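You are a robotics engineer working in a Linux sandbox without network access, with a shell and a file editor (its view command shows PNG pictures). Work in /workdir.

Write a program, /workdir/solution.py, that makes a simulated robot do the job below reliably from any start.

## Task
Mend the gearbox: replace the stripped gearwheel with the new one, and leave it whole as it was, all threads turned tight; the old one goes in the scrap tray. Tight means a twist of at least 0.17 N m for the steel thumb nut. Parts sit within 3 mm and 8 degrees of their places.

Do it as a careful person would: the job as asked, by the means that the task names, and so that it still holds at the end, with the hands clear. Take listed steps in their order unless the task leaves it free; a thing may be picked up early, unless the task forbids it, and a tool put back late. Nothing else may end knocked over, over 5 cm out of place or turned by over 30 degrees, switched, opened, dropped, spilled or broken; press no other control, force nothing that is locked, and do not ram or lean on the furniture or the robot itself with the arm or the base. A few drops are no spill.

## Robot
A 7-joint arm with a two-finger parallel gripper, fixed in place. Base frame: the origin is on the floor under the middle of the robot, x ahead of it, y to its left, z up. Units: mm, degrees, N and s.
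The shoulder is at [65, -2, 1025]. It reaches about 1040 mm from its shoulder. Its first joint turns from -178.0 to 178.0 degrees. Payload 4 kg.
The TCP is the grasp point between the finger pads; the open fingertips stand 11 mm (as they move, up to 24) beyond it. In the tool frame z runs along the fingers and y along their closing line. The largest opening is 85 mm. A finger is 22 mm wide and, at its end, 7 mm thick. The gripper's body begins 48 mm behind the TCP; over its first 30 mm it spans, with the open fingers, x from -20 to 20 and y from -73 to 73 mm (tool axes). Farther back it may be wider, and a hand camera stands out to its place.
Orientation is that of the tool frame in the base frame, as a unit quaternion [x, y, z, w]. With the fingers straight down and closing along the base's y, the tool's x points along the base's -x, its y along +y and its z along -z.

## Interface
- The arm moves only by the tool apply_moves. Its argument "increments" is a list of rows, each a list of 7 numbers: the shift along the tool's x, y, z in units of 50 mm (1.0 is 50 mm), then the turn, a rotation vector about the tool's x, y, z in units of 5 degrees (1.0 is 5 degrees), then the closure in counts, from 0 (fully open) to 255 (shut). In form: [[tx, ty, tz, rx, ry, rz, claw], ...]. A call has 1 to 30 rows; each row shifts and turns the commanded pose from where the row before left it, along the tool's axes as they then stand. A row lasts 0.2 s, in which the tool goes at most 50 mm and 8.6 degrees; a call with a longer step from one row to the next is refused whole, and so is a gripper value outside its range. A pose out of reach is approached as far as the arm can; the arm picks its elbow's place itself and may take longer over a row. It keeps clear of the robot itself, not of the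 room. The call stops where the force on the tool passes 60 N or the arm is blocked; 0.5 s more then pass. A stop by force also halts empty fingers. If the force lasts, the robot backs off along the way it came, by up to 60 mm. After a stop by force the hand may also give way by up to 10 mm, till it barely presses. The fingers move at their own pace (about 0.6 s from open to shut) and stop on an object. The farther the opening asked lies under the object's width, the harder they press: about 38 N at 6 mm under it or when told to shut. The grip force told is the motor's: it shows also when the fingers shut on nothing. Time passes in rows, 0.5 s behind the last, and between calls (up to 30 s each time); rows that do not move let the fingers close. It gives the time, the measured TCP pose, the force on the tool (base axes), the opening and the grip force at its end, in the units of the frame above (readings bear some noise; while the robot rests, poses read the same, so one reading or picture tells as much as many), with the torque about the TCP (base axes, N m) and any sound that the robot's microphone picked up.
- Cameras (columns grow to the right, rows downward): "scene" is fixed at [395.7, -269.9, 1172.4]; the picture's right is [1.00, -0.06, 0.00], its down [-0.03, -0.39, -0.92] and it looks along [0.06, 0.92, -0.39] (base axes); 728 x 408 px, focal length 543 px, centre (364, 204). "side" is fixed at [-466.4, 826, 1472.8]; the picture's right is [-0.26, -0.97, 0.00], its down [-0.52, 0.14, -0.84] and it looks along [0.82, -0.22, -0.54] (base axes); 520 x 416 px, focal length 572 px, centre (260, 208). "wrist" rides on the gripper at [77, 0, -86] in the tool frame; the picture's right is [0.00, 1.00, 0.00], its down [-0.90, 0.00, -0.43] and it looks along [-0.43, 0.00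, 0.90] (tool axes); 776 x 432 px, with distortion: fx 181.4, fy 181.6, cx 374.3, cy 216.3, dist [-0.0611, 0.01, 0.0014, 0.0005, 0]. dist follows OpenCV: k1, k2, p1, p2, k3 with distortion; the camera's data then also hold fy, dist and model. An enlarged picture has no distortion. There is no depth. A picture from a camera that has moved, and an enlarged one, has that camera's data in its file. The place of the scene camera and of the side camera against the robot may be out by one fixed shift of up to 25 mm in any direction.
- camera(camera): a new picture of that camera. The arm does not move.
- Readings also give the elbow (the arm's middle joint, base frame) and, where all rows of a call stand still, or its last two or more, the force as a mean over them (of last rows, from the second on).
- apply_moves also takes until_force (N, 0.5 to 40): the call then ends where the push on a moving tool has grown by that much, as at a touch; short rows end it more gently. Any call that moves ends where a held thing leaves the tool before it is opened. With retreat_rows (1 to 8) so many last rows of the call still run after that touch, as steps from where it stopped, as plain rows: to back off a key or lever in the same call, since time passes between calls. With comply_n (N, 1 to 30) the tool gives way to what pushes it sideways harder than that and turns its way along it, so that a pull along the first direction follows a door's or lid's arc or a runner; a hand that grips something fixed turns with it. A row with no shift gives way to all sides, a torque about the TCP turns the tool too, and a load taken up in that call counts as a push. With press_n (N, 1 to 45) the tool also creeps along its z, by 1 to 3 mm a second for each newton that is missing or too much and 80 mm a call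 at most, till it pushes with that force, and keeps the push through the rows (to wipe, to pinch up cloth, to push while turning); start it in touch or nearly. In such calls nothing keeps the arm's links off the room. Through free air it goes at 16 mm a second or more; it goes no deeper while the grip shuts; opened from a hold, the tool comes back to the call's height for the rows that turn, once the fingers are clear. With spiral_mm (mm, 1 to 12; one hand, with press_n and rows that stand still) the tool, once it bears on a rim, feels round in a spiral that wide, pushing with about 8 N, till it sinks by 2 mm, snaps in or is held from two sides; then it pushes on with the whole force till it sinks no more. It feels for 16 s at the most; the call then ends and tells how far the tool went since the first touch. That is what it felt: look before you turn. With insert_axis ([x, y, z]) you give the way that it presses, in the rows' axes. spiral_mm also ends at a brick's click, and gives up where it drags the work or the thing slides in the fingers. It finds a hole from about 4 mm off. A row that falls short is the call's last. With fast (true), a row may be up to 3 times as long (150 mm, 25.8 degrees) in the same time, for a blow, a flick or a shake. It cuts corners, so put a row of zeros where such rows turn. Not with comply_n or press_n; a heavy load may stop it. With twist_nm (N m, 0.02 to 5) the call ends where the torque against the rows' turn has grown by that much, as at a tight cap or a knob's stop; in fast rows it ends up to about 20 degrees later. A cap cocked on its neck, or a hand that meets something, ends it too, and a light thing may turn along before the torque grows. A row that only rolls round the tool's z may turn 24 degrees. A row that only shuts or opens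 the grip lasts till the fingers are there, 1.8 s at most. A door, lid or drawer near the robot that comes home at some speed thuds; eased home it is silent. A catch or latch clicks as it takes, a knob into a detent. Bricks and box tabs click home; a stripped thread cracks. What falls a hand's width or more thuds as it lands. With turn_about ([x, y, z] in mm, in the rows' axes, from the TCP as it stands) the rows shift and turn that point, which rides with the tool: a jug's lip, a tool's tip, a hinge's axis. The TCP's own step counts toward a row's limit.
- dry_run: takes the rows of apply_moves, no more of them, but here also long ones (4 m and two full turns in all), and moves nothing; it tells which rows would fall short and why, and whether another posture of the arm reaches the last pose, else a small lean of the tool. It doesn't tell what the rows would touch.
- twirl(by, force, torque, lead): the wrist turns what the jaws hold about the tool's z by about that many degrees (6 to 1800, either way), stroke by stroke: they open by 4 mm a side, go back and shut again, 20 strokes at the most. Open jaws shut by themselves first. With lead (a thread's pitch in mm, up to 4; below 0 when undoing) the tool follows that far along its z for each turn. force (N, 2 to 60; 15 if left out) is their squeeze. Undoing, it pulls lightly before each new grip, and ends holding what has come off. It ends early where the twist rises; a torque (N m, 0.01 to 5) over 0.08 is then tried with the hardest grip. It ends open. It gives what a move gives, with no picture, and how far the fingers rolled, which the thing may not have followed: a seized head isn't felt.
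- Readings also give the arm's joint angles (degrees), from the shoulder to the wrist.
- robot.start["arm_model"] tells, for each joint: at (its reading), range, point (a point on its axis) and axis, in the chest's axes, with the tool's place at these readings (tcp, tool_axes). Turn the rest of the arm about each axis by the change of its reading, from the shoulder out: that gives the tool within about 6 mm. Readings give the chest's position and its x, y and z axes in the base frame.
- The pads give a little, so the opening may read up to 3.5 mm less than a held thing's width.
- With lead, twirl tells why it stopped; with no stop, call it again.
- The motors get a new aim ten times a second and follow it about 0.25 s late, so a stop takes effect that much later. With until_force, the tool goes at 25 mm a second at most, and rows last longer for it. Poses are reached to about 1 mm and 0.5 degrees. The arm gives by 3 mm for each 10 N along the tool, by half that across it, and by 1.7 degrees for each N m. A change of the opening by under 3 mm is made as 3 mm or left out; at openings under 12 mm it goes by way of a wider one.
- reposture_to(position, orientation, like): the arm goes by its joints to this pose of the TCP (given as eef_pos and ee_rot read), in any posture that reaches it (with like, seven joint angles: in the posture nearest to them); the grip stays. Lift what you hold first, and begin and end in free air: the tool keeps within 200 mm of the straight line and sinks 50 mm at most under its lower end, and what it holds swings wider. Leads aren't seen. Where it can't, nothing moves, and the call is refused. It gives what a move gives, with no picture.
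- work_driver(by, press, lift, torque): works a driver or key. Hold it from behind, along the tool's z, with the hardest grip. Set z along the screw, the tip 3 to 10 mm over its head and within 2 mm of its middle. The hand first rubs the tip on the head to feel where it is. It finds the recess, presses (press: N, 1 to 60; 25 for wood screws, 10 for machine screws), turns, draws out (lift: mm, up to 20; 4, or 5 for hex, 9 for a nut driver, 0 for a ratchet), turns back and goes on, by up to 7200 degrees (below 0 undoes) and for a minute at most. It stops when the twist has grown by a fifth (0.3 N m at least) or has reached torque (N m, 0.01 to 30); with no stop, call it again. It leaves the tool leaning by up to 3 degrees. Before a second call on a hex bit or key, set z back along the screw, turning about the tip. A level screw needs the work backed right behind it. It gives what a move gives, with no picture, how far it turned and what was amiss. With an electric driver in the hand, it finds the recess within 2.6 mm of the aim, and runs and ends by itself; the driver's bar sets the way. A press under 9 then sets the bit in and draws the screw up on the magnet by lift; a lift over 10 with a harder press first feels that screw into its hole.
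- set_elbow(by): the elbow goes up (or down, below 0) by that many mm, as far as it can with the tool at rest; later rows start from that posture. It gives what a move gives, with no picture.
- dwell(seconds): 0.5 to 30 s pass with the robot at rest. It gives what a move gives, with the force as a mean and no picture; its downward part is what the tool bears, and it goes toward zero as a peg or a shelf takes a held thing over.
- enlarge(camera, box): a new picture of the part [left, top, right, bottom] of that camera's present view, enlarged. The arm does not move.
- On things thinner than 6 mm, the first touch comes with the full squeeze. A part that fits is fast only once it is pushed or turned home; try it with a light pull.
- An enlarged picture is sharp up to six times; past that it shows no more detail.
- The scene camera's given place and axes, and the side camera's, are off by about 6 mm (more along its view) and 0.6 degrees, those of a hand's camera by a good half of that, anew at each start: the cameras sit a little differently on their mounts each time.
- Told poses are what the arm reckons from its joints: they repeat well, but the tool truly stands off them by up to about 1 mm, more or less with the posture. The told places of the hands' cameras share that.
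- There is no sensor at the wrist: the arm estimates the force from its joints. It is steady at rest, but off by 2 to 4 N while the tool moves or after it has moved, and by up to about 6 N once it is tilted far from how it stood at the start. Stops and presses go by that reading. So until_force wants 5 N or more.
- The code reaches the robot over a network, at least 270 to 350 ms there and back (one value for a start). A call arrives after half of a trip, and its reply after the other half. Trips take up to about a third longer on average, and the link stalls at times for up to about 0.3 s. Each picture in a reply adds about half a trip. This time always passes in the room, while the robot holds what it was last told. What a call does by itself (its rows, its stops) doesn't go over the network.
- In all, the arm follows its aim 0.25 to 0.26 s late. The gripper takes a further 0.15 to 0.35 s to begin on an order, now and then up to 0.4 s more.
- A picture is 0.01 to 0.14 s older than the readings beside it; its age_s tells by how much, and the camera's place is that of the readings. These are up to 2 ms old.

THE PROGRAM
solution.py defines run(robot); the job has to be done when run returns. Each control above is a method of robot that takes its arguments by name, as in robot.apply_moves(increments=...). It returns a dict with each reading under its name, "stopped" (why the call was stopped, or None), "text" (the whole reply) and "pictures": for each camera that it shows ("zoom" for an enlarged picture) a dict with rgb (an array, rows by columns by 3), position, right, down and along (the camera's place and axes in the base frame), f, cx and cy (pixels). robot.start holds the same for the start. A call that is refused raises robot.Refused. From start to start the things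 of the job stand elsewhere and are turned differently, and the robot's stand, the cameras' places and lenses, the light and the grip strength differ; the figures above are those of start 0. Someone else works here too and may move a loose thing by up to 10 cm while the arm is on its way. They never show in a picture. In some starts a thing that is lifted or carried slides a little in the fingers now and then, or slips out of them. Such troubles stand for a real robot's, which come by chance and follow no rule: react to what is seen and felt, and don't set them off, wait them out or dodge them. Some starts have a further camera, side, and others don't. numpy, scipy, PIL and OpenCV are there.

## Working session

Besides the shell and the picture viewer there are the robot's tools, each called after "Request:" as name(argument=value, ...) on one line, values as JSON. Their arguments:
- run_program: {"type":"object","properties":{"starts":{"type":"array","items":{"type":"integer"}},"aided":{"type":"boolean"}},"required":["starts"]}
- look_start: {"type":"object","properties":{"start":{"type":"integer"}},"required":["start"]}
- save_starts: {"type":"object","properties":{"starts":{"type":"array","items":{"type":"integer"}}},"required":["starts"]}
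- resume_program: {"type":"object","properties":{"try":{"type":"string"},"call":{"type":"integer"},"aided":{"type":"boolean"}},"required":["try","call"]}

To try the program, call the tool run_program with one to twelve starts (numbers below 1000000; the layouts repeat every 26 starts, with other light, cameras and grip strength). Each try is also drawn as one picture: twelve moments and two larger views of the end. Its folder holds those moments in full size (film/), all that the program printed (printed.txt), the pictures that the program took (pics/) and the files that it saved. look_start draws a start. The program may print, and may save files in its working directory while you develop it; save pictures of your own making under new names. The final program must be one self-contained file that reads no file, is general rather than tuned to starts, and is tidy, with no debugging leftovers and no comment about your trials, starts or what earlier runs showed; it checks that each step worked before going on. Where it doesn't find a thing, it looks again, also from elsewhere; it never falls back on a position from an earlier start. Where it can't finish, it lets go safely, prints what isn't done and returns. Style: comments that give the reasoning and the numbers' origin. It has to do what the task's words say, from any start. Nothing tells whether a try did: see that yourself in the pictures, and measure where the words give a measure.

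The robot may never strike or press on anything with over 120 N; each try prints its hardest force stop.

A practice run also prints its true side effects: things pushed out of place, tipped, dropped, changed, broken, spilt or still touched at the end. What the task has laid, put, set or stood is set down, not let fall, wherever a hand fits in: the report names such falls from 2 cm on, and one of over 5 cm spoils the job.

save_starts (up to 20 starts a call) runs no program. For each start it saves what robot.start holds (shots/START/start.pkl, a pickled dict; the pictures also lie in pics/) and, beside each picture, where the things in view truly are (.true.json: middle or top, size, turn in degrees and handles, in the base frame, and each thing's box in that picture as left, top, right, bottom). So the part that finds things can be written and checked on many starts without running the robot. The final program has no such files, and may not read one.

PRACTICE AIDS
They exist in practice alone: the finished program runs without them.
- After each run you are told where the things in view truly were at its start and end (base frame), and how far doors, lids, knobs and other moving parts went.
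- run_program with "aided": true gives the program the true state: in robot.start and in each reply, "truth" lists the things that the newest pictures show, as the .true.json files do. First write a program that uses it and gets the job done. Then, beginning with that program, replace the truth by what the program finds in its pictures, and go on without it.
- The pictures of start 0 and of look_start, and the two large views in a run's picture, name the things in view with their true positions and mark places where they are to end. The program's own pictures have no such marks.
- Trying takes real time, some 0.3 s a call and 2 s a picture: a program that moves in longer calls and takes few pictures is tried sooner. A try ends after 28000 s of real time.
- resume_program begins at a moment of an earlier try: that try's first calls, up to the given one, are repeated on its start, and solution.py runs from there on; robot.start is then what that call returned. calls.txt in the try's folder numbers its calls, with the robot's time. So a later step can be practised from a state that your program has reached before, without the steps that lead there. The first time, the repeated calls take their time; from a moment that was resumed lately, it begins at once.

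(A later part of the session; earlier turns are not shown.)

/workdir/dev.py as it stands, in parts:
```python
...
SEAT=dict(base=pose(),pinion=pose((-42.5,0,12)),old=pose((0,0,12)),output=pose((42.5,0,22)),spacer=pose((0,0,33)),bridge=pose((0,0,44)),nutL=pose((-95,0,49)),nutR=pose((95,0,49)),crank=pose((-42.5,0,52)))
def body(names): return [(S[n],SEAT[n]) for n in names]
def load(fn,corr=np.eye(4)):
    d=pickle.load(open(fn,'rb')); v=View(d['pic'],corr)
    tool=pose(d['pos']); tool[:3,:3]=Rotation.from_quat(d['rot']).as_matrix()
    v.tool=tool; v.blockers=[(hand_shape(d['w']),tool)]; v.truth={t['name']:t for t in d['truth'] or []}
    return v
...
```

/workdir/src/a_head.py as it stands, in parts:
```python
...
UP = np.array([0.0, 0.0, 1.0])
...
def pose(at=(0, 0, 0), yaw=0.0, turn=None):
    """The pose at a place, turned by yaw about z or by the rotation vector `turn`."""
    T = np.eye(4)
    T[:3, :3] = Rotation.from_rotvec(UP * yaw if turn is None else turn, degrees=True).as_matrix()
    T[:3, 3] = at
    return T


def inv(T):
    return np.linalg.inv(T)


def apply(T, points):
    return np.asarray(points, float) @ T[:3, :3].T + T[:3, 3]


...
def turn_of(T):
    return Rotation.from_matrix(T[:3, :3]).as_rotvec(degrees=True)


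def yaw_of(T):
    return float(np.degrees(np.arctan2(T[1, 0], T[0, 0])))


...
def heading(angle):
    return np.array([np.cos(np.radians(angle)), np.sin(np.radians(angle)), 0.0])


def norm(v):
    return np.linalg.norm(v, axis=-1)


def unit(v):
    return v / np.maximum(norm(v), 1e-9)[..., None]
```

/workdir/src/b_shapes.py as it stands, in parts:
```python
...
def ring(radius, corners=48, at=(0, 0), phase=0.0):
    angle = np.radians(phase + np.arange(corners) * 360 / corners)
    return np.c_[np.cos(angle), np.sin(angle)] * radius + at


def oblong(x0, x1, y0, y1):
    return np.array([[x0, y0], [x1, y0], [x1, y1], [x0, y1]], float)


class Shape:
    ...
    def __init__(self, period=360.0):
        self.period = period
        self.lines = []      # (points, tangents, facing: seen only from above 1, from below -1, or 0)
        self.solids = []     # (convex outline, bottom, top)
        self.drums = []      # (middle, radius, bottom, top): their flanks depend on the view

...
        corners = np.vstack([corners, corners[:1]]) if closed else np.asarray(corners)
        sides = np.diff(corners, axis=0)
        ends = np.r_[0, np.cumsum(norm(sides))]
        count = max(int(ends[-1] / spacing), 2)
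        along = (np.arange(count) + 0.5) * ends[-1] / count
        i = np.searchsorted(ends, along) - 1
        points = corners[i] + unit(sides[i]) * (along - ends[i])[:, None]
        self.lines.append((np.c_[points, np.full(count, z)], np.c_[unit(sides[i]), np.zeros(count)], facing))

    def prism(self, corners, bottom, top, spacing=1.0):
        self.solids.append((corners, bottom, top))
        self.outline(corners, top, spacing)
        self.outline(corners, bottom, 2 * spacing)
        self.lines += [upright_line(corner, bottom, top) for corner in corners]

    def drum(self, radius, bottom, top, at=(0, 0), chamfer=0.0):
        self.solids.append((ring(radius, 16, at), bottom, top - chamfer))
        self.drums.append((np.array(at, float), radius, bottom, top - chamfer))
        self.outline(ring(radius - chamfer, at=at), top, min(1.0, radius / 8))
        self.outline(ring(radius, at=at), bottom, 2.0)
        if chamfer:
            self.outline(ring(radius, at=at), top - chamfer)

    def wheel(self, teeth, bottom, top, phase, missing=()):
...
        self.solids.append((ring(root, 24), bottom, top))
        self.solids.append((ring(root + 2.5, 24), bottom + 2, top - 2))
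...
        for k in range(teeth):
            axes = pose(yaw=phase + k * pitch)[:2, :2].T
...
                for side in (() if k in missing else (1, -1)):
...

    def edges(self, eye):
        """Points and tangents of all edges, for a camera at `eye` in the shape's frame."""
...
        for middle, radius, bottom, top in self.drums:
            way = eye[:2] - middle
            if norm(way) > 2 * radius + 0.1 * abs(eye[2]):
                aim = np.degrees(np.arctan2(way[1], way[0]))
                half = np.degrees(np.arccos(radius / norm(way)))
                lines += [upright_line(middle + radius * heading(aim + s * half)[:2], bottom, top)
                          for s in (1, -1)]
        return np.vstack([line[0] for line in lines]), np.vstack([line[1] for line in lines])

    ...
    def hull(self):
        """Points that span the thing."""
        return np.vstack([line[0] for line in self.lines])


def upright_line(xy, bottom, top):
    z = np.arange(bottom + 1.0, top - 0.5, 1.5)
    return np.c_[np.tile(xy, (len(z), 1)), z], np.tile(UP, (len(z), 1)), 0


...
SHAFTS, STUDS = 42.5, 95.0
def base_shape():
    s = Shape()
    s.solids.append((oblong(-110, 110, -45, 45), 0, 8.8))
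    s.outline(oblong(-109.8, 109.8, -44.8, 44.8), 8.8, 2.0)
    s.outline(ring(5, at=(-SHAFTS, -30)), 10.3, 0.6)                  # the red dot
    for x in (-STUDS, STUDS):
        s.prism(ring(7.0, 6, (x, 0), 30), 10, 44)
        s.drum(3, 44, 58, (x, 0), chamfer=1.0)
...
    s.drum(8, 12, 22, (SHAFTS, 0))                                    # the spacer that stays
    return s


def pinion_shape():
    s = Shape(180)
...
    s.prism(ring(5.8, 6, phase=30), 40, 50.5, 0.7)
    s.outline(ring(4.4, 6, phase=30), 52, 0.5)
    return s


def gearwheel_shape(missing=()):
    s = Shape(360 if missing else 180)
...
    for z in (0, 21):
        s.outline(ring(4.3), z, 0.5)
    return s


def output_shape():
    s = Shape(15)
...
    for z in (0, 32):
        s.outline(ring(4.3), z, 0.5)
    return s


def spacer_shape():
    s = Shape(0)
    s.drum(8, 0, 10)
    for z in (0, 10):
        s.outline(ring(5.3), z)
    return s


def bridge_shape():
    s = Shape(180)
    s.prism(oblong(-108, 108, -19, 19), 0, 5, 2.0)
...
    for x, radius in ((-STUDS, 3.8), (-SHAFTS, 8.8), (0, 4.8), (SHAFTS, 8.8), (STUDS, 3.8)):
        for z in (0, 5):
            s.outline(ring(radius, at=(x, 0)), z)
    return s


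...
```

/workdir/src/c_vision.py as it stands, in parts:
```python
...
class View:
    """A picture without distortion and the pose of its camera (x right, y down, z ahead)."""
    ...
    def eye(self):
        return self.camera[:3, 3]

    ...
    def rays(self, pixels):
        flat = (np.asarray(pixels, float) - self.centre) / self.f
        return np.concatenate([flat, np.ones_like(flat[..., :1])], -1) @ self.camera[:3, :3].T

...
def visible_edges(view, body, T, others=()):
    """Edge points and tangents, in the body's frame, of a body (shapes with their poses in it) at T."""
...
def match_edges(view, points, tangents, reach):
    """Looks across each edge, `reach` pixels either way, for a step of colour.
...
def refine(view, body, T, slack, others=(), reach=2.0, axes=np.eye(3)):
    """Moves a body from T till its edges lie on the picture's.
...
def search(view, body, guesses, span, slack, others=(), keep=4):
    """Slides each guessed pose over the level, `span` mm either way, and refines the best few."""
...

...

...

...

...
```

View /workdir/pics/m.png

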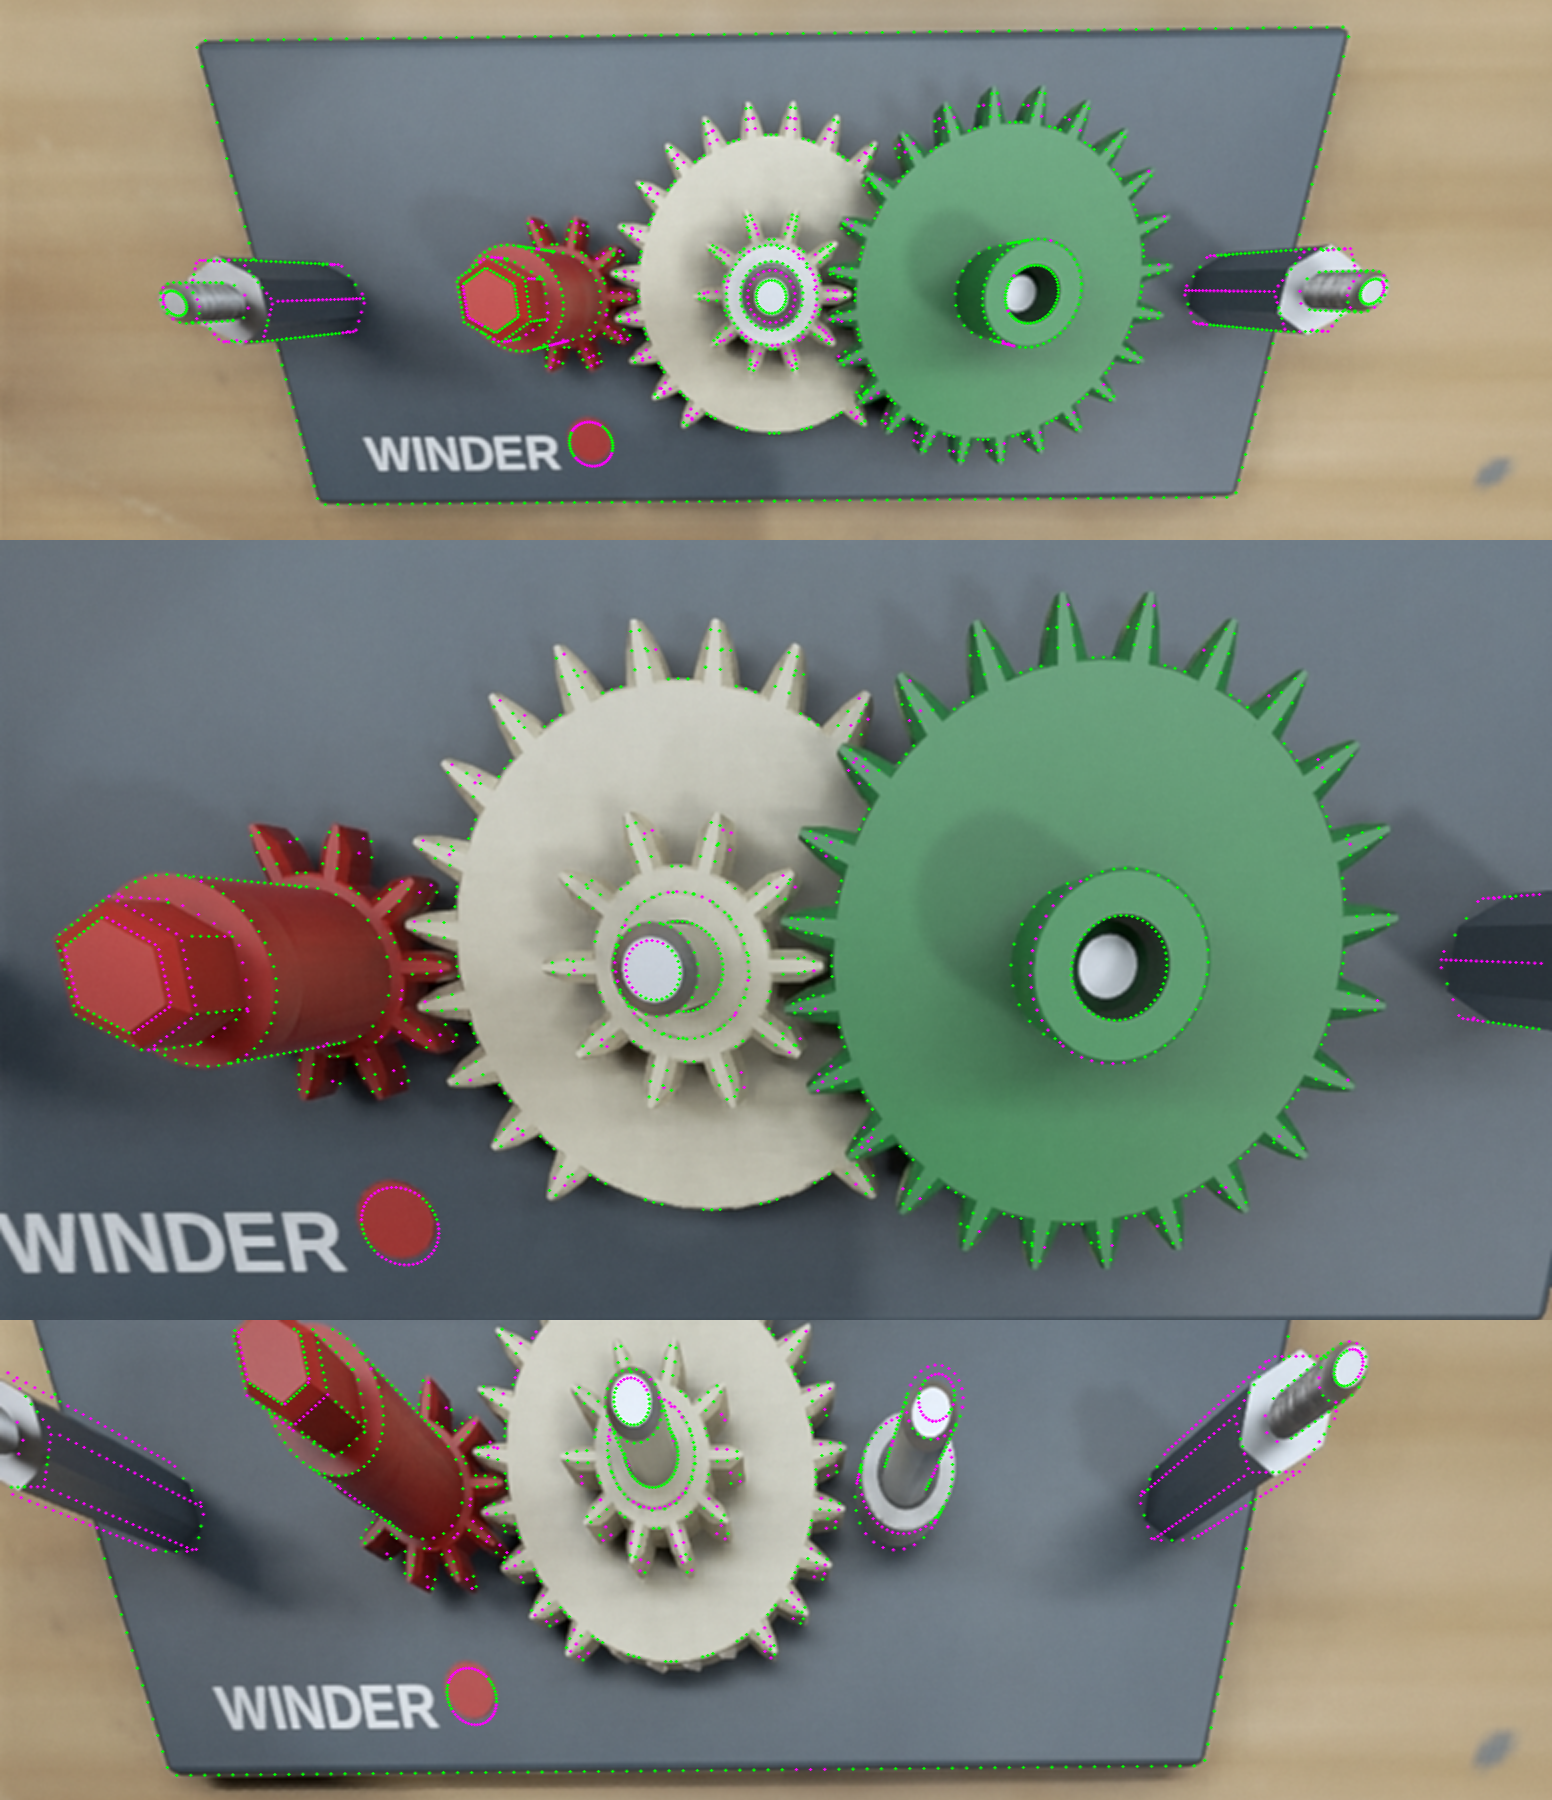

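```bash
cd /workdir
python3 - <<'E'
s=open('src/b_shapes.py').read()
a=s.index("    def wheel("); b=s.index("    def edges(")
s=s[:a]+'''    def wheel(self, teeth, bottom, top, phase, missing=()):
        """Spur teeth of module 2.5. Above and below, each ends in a roof 1.5 mm high, of which
        the ridge and the eaves show."""
        root, pitch = 1.25 * teeth - 3.125, 360 / teeth
        self.solids.append((ring(root, 24), bottom, top))
        self.solids.append((ring(root + 2.5, 24), bottom + 2, top - 2))
        gap = root * np.array([heading(a)[:2] for a in np.linspace(115 / root, pitch - 115 / root, 3)])
        radii = root + np.array([0.3, 3.1, 5.1])
        ridge = np.c_[radii, [0.85, 0.75, 0.35]]
        eaves = np.c_[radii, [1.85 if teeth > 12 else 1.45, 1.45, 0.6]]
        for k in range(teeth):
            axes = pose(yaw=phase + k * pitch)[:2, :2].T
            for z, facing in ((bottom, -1), (top, 1)):
                self.outline(gap @ axes, z, closed=False, facing=facing)
                for side in (() if k in missing else (1, -1)):
                    self.outline(ridge * [1, side] @ axes, z, 1.5, False, facing)
                    self.outline(eaves * [1, side] @ axes, z - 1.5 * facing, 1.5, False, facing)

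'''+s[b:]
s=s.replace("def outline(self, corners, z, spacing=1.0, closed=True):","def outline(self, corners, z, spacing=1.0, closed=True, facing=0):")
s=s.replace("np.c_[unit(sides[i]), np.zeros(count)]))","np.c_[unit(sides[i]), np.zeros(count)], facing))")
s=s.replace("# (points, tangents)","# (points, tangents, facing: seen only from above 1, from below -1, or 0)")
s=s.replace("lines = list(self.lines)","lines = [line for line in self.lines if line[2] * eye[2] >= 0]")
s=s.replace("np.vstack([p for p, _ in lines]), np.vstack([t for _, t in lines])","np.vstack([line[0] for line in lines]), np.vstack([line[1] for line in lines])")
s=s.replace("[p for p, _ in self.lines]","[line[0] for line in self.lines]").replace("np.tile(UP, (len(z), 1))","np.tile(UP, (len(z), 1)), 0")
s=s.replace("44.8), 9.2, 3.0)","44.8), 8.8, 2.0)").replace("(oblong(-110, 110, -45, 45), 0, 9)","(oblong(-110, 110, -45, 45), 0, 8.8)").replace("-31)), 10.1","-30)), 10.3").replace("ring(7.5, 6, (x, 0))","ring(7.0, 6, (x, 0), 30)").replace("(x, 0), chamfer=1.2)","(x, 0), chamfer=1.0)")
s=s.replace("""    for x in (0, SHAFTS):
        s.drum(4, 12, 51, (x, 0), chamfer=1.5)""","""    for x, top in ((0, 51), (SHAFTS, 47)):
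        s.drum(4, 12, top, (x, 0), chamfer=1.2)""")
s=s.replace("s.wheel(10, 0, 10, 0)\n    s.drum(8, 10, 40)","s.wheel(10, 0, 9, 0)\n    s.drum(8, 9, 40)").replace("ring(6, 6, phase=30)","ring(5.8, 6, phase=30)").replace("ring(4.5, 6, phase=30)","ring(4.4, 6, phase=30)")
s=s.replace("s.wheel(24, 0, 10, 7.5, missing)\n    s.wheel(10, 10, 20, 0)\n    s.drum(7, 20, 21)","s.wheel(24, 0, 9, 7.5, missing)\n    s.wheel(10, 9, 20, 0)\n    s.drum(7.2, 20, 21)")
s=s.replace("s.wheel(24, 0, 10, 7.5)\n    s.drum(8, 10, 32)","s.wheel(24, 0, 9, 7.5)\n    s.drum(8, 9, 32)")
s=s.replace("ring(5.5)","ring(5.3)").replace("(-SHAFTS, 8.5), (0, 4.5), (SHAFTS, 8.5)","(-SHAFTS, 8.8), (0, 4.8), (SHAFTS, 8.8)").replace("STUDS, 3.5)","STUDS, 3.8)")
s=s.replace("for y in (-19, 16):\n        s.prism(oblong(-30, 30, y, y + 3), 5, 12, 2.0)","for y in (-19, 15.5):\n        s.prism(oblong(-30, 30, y, y + 3.5), 5, 11.6, 2.0)")
open('src/b_shapes.py','w').write(s)
open('src/c_vision.py','a').write('''def solve_mount(views, body, fits, table):
    """The hand camera's true pose in its told one, from views of a body that stands on the table.

    Only the right correction lets the views from all sides agree on where the body is."""
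    matches = []
    for view, fit in zip(views, fits):
        points, tangents = visible_edges(view, body, fit.pose)
        planes, _, found = match_edges(view, apply(fit.pose, points), tangents @ fit.pose[:3, :3].T, 1.5)
        matches.append((view.told, points[found], planes[found] @ view.camera[:3, :3]))

    def errors(x):
        correction, T = pose(x[:3], turn=x[3:6]), pose((x[6], x[7], table), x[8])
        return np.concatenate([(apply(inv(told @ correction) @ T, points) * planes).sum(1)
                               for told, points, planes in matches])

    x = least_squares(errors, np.r_[np.zeros(6), fits[0].pose[:2, 3], yaw_of(fits[0].pose)], loss="soft_l1").x
    return pose(x[:3], turn=x[3:6]), pose((x[6], x[7], table), x[8]), float(np.median(np.abs(errors(x))))


''')
E
cat > t1.py <<'E'
from dev import *
full=body(SEAT); out={}
for s,tz in ((0,739.8),(19,738.9),(15,739.3),(22,739.6),(9,739.5),(5,740)):
  vs=[];fs=[]
  for fn in sorted(glob.glob(f'runs/009_start{s}/z*cal.pkl')):
    v=load(fn); c=v.truth['gear bridge']['centre']; t=time.time()
    if len(sys.argv)>1: v.centre+=float(sys.argv[1])
    f=search(v,full,[pose((c[0],c[1],z),-45) for z in (732,736,740,744,748)],10,[5,5,5,1,1,3],keep=2)
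    f=refine(v,full,f.pose,[5,5,5,1,1,3],reach=1); vs.append(v); fs.append(f)
  C,T,e=solve_mount(vs,full,fs,tz); out[s]=C
  print(s,C[:3,3],turn_of(C),T[:3,3],round(yaw_of(T),2),round(e,3),[round(f.score,2) for f in fs])
  o=[]
  for v in vs:
    v.camera=v.told@C; f=refine(v,full,T,[5,5,5,0,0,3]); o.append([*(f.pose[:3,3]-T[:3,3]),yaw_of(f.pose)+45])
  print(np.array(o).T)
pickle.dump(out,open('corr.pkl','wb'))
E
python3 t1.py 0.5 | grep -E "^[0-9]" | cut -c1-90; python3 t1.py
```

```text
0 [ 0.73  0.33 -4.76] [-0.16 -0.29  0.33] [529.15 472.52 739.8 ] -45.0 0.143 [0.89, 0.81, 
19 [0.43 0.19 6.73] [-0.37  0.07 -0.44] [564.98 437.61 738.9 ] -44.89 0.14 [0.9, 0.82, 0.8
15 [-0.91  1.99  1.96] [ 0.09 -0.24 -0.46] [457.64 543.86 739.3 ] -44.87 0.154 [0.88, 0.8,
22 [-2.42  0.59  2.17] [-0.49  0.1  -0.27] [387.74 472.96 739.6 ] -44.95 0.129 [0.91, 0.82
9 [-3.61 -0.95  1.82] [-0.25  0.23 -0.18] [457.53 330.69 739.5 ] -45.09 0.137 [0.9, 0.78, 
5 [-0.61  0.83  1.46] [ 0.11  0.11 -0.14] [529.41 400.03 740.  ] -45.04 0.164 [0.9, 0.81, 
0 [ 0.55  0.27 -4.69] [-0.11 -0.31  0.33] [529.14 472.57 739.8 ] -45.0 0.148 [0.89, 0.8, 0.88, 0.8, 0.88, 0.86, 0.87]
[[ 0.05  0.11  0.12  0.1  -0.18 -0.1  -0.04]
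 [ 0.05  0.13 -0.22  0.18 -0.02  0.09  0.01]
 [ 0.17  0.11 -0.01 -0.24 -0.09 -0.1  -0.04]
 [ 0.03 -0.04 -0.02  0.    0.   -0.    0.01]]
19 [0.26 0.13 6.79] [-0.32  0.05 -0.43] [564.97 437.67 738.9 ] -44.89 0.145 [0.91, 0.82, 0.89, 0.85, 0.91, 0.9, 0.89]
[[-0.08  0.02 -0.17  0.09 -0.04  0.1   0.07]
 [-0.15  0.03  0.01  0.25  0.22  0.02 -0.12]
 [ 0.09 -0.3   0.15 -0.36 -0.06 -0.18 -0.1 ]
 [ 0.08  0.11  0.12  0.18  0.1   0.1   0.1 ]]
15 [-1.09  1.92  2.02] [ 0.14 -0.25 -0.46] [457.62 543.92 739.3 ] -44.88 0.15 [0.88, 0.81, 0.88, 0.82, 0.9, 0.88, 0.87]
[[ 0.08  0.08 -0.03  0.08 -0.06 -0.24  0.13]
 [ 0.01 -0.05  0.18  0.13 -0.01  0.25 -0.1 ]
 [-0.12 -0.13 -0.26 -0.46  0.03 -0.18 -0.2 ]
 [ 0.12  0.06  0.14  0.17  0.14  0.13  0.13]]
22 [-2.61  0.54  2.24] [-0.44  0.08 -0.26] [387.72 473.01 739.6 ] -44.95 0.12 [0.91, 0.81, 0.89, 0.84, 0.91, 0.9, 0.9]
[[-0.09  0.01 -0.05  0.03 -0.04 -0.02  0.12]
 [ 0.07  0.14  0.15  0.09  0.03 -0.09 -0.02]
 [ 0.05  0.02 -0.14 -0.21 -0.07 -0.09  0.02]
 [ 0.05  0.02  0.04  0.13  0.03  0.05  0.05]]
9 [-3.79 -1.01  1.88] [-0.2   0.21 -0.18] [457.51 330.75 739.5 ] -45.09 0.137 [0.9, 0.78, 0.87, 0.82, 0.88, 0.86, 0.87]
[[ 0.   -0.16 -0.1   0.01  0.06 -0.06  0.14]
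 [-0.07  0.05  0.06  0.15 -0.03  0.06 -0.01]
 [ 0.2  -0.35 -0.08 -0.27 -0.15 -0.08 -0.39]
 [-0.09 -0.11 -0.1  -0.11 -0.07 -0.1  -0.1 ]]
5 [-0.79  0.77  1.52] [ 0.16  0.09 -0.13] [529.4  400.09 740.  ] -45.04 0.162 [0.9, 0.81, 0.88, 0.83, 0.89, 0.87, 0.89]
[[ 0.01  0.03  0.02 -0.07 -0.13 -0.01  0.11]
 [-0.    0.04 -0.03  0.01 -0.06 -0.08  0.13]
 [ 0.24 -0.21  0.03  0.16 -0.37 -0.06  0.26]
 [-0.04 -0.09 -0.05  0.09 -0.07 -0.03 -0.05]]
```

```bash
cd /workdir; cat >> src/c_vision.py <<'E'
# Hue range (OpenCV's 0 to 180, may wrap) and least saturation. Colour only says where to look;
# the edges decide.
BLUE, GREEN, ORANGE, RED = (102, 122, 95), (45, 90, 70), (4, 14, 105), (170, 184, 130)


def colour_mask(rgb, colour):
    hsv = cv2.cvtColor(cv2.GaussianBlur(rgb, (0, 0), 0.7), cv2.COLOR_RGB2HSV).astype(int)
    low, high, saturation = colour
    return ((hsv[..., 0] - low) % 180 <= high - low) & (hsv[..., 1] >= saturation) & (hsv[..., 2] >= 25)


def patches(mask, join):
    """The pixels (column, row) of each patch of a mask, the largest first; gaps of `join` are bridged."""
    count, labels = cv2.connectedComponents(cv2.dilate(mask.astype(np.uint8), np.ones((join, join), np.uint8)))
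    labels = labels * mask
    sizes = np.bincount(labels.ravel(), minlength=count)
    return [np.argwhere(labels == k)[:, ::-1].astype(float) for k in np.argsort(-sizes)[:30] if k and sizes[k] >= 12]


def bridge_sightings(picture):
    """Rays to blue patches with green beside them, as (eye, direction, area at unit distance)."""
    view = View(picture)
    near_green = cv2.dilate(colour_mask(view.rgb, GREEN).astype(np.uint8), np.ones((9, 9), np.uint8))
    sightings = []
    for pixels in patches(colour_mask(view.rgb, BLUE), 7)[:8]:
        if near_green[pixels[:, 1].astype(int), pixels[:, 0].astype(int)].any():
            lens = np.array([[view.f, 0, view.centre[0]], [0, view.f, view.centre[1]], [0, 0, 1]])
            bend = np.array(picture.get("dist", np.zeros(5)), float)
            ray = view.rays(cv2.undistortPoints(pixels.mean(0)[None, None], lens, bend, P=lens).ravel())
            sightings.append((view.eye, unit(ray), len(pixels) / view.f ** 2 / norm(ray) ** 3))
    return sightings


def crossings(sightings):
    """Places where two rays meet on something of about the bridge's size, the likeliest first."""
    found = []
    for i, (eye, ray, area) in enumerate(sightings):
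        for eye2, ray2, area2 in sightings[:i]:
            if norm(eye - eye2) > 100 and abs(ray @ ray2) < 0.98:
                far, far2 = np.linalg.lstsq(np.c_[ray, -ray2], eye2 - eye, rcond=None)[0]
                a, b = eye + far * ray, eye2 + far2 * ray2
                shown = sorted([area * far ** 2, area2 * far2 ** 2])     # its top has 8200 mm2
                if min(far, far2) > 150 and norm(a - b) < 60 and shown[0] > 300 and shown[1] < 10000:
                    found.append((shown[0], (a + b) / 2))
    places = []
    for _, place in sorted(found, key=lambda entry: -entry[0]):
        if all(norm(place - other) > 80 for other in places):
            places.append(place)
    return places


E
cat > t2.py <<'E'
from dev import *
import json
for s in range(40):
    st=pickle.load(open(f'shots/{s}/start.pkl','rb'))
    c=[t['centre'] for t in json.load(open(f'shots/{s}/pics/000_scene.true.json'))['things'] if t['name']=='gear bridge'][0]
    sg={k:bridge_sightings(p) for k,p in st['pictures'].items()}
    a=crossings(sum(sg.values(),[])); b=crossings(sg['scene']+sg['wrist'])
    print(s,[len(v) for v in sg.values()],[(p-c).round().astype(int).tolist() for p in a],'|',[(p-c).round().astype(int).tolist() for p in b])
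ims=[]
for s in (0,19,15,22,9,5):
    v=load(f'runs/009_start{s}/z01_overview.pkl'); im=v.rgb//3
    for col,cc in ((BLUE,(0,0,255)),(GREEN,(0,255,0)),(ORANGE,(255,150,0)),(RED,(255,0,0))): im[colour_mask(v.rgb,col)]=cc
    ims.append(im[::2,::2,::-1])
cv2.imwrite('pics/m.png',np.vstack([np.hstack(ims[:3]),np.hstack(ims[3:])]))
E
python3 t2.py
```

```text
0 [3, 2, 3] [[18, 9, -19], [507, 259, -220], [240, 275, -72], [190, 138, -12], [111, 283, 7], [81, 158, 52]] | [[18, 9, -19], [193, 155, -27], [65, 114, 55]]
1 [3, 3, 1] [[-21, -16, 15], [175, 63, -8], [248, 157, -74], [62, 198, 16], [32, 107, 58]] | [[-14, 3, 4], [175, 63, -8], [248, 157, -74], [62, 198, 16], [32, 107, 58]]
2 [3, 2, 3] [[17, 2, -14], [-71, 8, 38], [212, 69, 7], [82, 181, 26], [67, 104, 74]] | [[-71, 8, 38], [22, 183, 45]]
3 [3, 1, 3] [[19, 15, -34], [239, 58, 2], [140, 202, 14]] | [[7, 14, -17]]
4 [3, 3, 3] [[-5, -13, 5], [315, 127, -158], [201, -20, -7], [268, 133, -88], [122, 138, 4], [84, 3, 62]] | [[2, -6, -12], [202, 0, -24], [117, 149, -6]]
5 [3, 2, 3] [[8, 11, -29], [223, 110, 1], [129, 257, 10], [94, 142, 52]] | [[-11, -11, 7], [125, 259, 16], [54, 152, 67]]
6 [3, 2, 3] [[-2, -9, 4], [251, 17, -5], [171, 172, 8]] | [[-2, -9, 4], [160, 155, 11]]
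7 [3, 2, 3] [[-9, -24, 22], [233, 84, -3], [138, 225, 14]] | [[-2, 3, -9], [159, 227, 5]]
8 [3, 3, 3] [[3, 10, -13], [312, 36, 1], [382, 126, -70], [161, 132, 12], [165, 61, 69]] | [[-2, -1, 7], [319, 41, -4], [382, 126, -70], [137, 54, 62], [161, 125, 18]]
9 [3, 2, 3] [[4, 18, -38], [264, -1, 2], [126, 107, 13], [30, -27, 47]] | [[-4, -8, 1], [123, 106, 13]]
10 [3, 3, 3] [[57, -21, -34], [-18, 0, 7], [290, 104, -19], [335, 229, -78], [145, 231, 18], [119, 116, 61]] | [[-18, 0, 7], [271, 106, -8], [335, 229, -78], [141, 224, 16], [119, 116, 61]]
11 [2, 2, 3] [[6, 4, -16], [291, 130, -100], [163, 106, 12]] | [[-15, 6, 7], [151, 101, 15]]
12 [3, 3, 3] [[-5, -8, 3], [203, 74, -10], [284, 194, -116], [110, 212, 7], [92, 93, 48]] | [[1, 9, -15], [206, 78, -12], [116, 239, -4]]
13 [3, 2, 3] [[13, -5, -19], [201, 28, 9], [268, 244, -90], [107, 188, 11], [33, -112, 126]] | [[9, -1, -5], [268, 244, -90], [107, 188, 11]]
14 [2, 2, 3] [[9, 1, -15], [196, 69, -14], [474, 136, -203], [226, 176, -79], [101, 203, 0], [75, 46, 88]] | [[-8, -5, -3], [474, 136, -203]]
15 [3, 1, 3] [[16, -10, -6], [273, 39, 7], [155, 164, 18], [149, 51, 66]] | [[9, -13, 7]]
16 [3, 1, 3] [[7, 3, -9], [296, 25, -5], [333, 127, -58], [-56, -10, 79], [139, 30, 55], [156, 122, 14]] | [[-7, -4, 3], [-56, -10, 79]]
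17 [2, 2, 3] [[20, 0, -21], [141, 195, 13]] | [[-19, -4, 9], [141, 192, 9]]
18 [3, 1, 3] [[7, -11, 12], [285, -13, 10], [170, 115, 23]] | [[6, -4, 0]]
19 [4, 2, 3] [[12, 33, -37], [196, 34, -2], [126, 195, 12], [107, 101, 51]] | [[2, 18, -19], [123, 197, 13], [72, 115, 57]]
20 [3, 2, 3] [[6, -1, -11], [200, 114, 20], [77, 229, 34]] | [[4, 2, -1]]
21 [3, 1, 3] [[12, 5, -19], [246, 229, -65], [235, 115, 4], [89, 214, 16], [95, 117, 67]] | [[-22, 3, 10]]
22 [3, 2, 3] [[-45, -5, 44], [199, 139, 0], [77, 244, 24], [77, 97, 76]] | [[4, 6, 4], [199, 139, 0], [73, 94, 71]]
23 [3, 1, 3] [[3, -1, -16], [172, 68, 5], [157, 188, -40], [62, 195, 13], [83, 85, 50]] | [[-18, -7, 7]]
24 [3, 2, 3] [[11, 2, -6], [270, 20, -3], [325, 155, -118], [151, 149, 12]] | [[10, 0, -6], [276, 153, -65], [146, 135, 8]]
25 [3, 2, 3] [[2, -1, -1], [191, 95, 21], [0, 401, -182], [207, 272, -71], [56, 203, 31], [48, -111, 152]] | [[4, 3, 5], [207, 272, -71], [58, 211, 23]]
26 [3, 1, 3] [[7, -34, 19], [152, 117, 9], [160, 264, -52], [83, 274, 16], [86, 135, 64]] | [[-11, 25, -21]]
27 [3, 2, 4] [[5, 1, -6], [161, 56, 13], [191, 191, -59], [73, 198, 19], [57, 79, 75]] | [[-4, 4, 6], [107, 199, -2]]
28 [3, 3, 3] [[11, 36, -43], [214, 85, -15], [83, 211, -3], [75, 118, 45], [263, 135, -60], [66, -65, 155]] | [[-10, -2, 2], [202, 71, -6], [263, 135, -60], [39, 126, 51]]
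29 [3, 1, 3] [[51, -10, -33], [233, 56, 7], [283, 217, -77], [135, 199, 18], [114, 61, 77]] | [[11, -18, 2]]
30 [3, 1, 3] [[7, -1, -11], [191, -11, 4], [130, 328, -117], [118, 150, 9], [13, -104, 81]] | [[1, -8, 0]]
31 [3, 2, 3] [[3, -4, -3], [234, 130, 1], [286, 299, -71], [140, 275, 11], [111, 127, 66]] | [[0, -25, 9], [124, 243, 16]]
32 [4, 2, 3] [[4, -1, 2], [247, 21, -6], [411, 237, -116], [304, 123, -79], [163, 165, 13], [125, 69, 70]] | [[4, -1, 2], [411, 237, -116], [153, 145, 21]]
33 [3, 2, 3] [[-2, 3, -6], [703, 209, -283], [288, 79, -24], [268, 224, -61], [149, 235, 19], [146, 113, 66]] | [[-2, 3, -6], [242, 68, 8], [143, 41, 84]]
34 [3, 2, 3] [[-8, 5, 0], [308, 53, -5], [305, 187, -70], [161, 142, 13], [179, 27, 68]] | [[2, 6, 1], [308, 53, -5], [177, 7, 67]]
35 [3, 2, 4] [[7, -10, -9], [254, 12, -53], [123, 103, 14], [129, 28, 49], [-91, 13, 75], [264, 95, -84]] | [[-5, -4, 4], [-91, 13, 75]]
36 [3, 1, 3] [[21, -2, -13], [290, 106, -5], [307, 216, -70], [171, 227, 13], [171, 129, 60]] | [[21, -2, -13]]
37 [3, 2, 3] [[12, 22, -32], [414, 418, -308], [324, -1, -3], [172, 17, 54], [341, 76, -55], [173, 108, 2]] | [[-5, -11, 4], [154, 82, 18], [107, 21, 72]]
38 [3, 3, 3] [[-5, -32, 36], [280, 199, -83], [208, 74, 0], [124, 225, 9], [81, 115, 70]] | [[-6, 4, -5], [265, 192, -90], [182, 79, 7], [109, 225, 11], [69, 119, 75]]
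39 [3, 1, 3] [[22, -10, 10], [214, 44, 9], [119, 192, 18]] | [[27, -20, 9]]
```

View /workdir/pics/m.png

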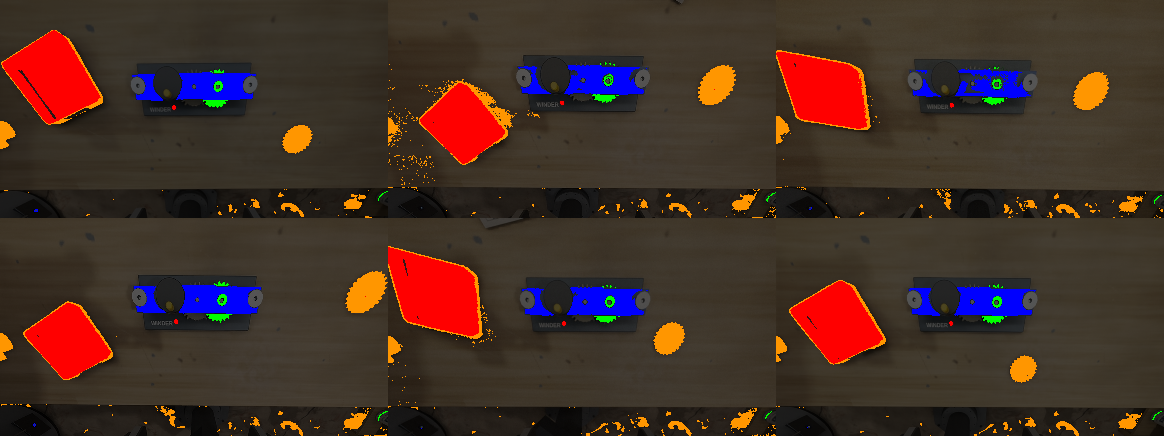

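```bash
cd /workdir && ls && wc src/*
```

```text
corr.pkl
dev.py
devlib.py
dims.py
exp.py
exph.py
last.sh
mont.py
pics
rect.py
runs
shots
show_true.py
solution.py
src
start0
t1.py
t2.py
   86   321  2294 src/a_head.py
  211  1150  8560 src/b_shapes.py
  229  1526 11845 src/c_vision.py
  526  2997 22699 total
```

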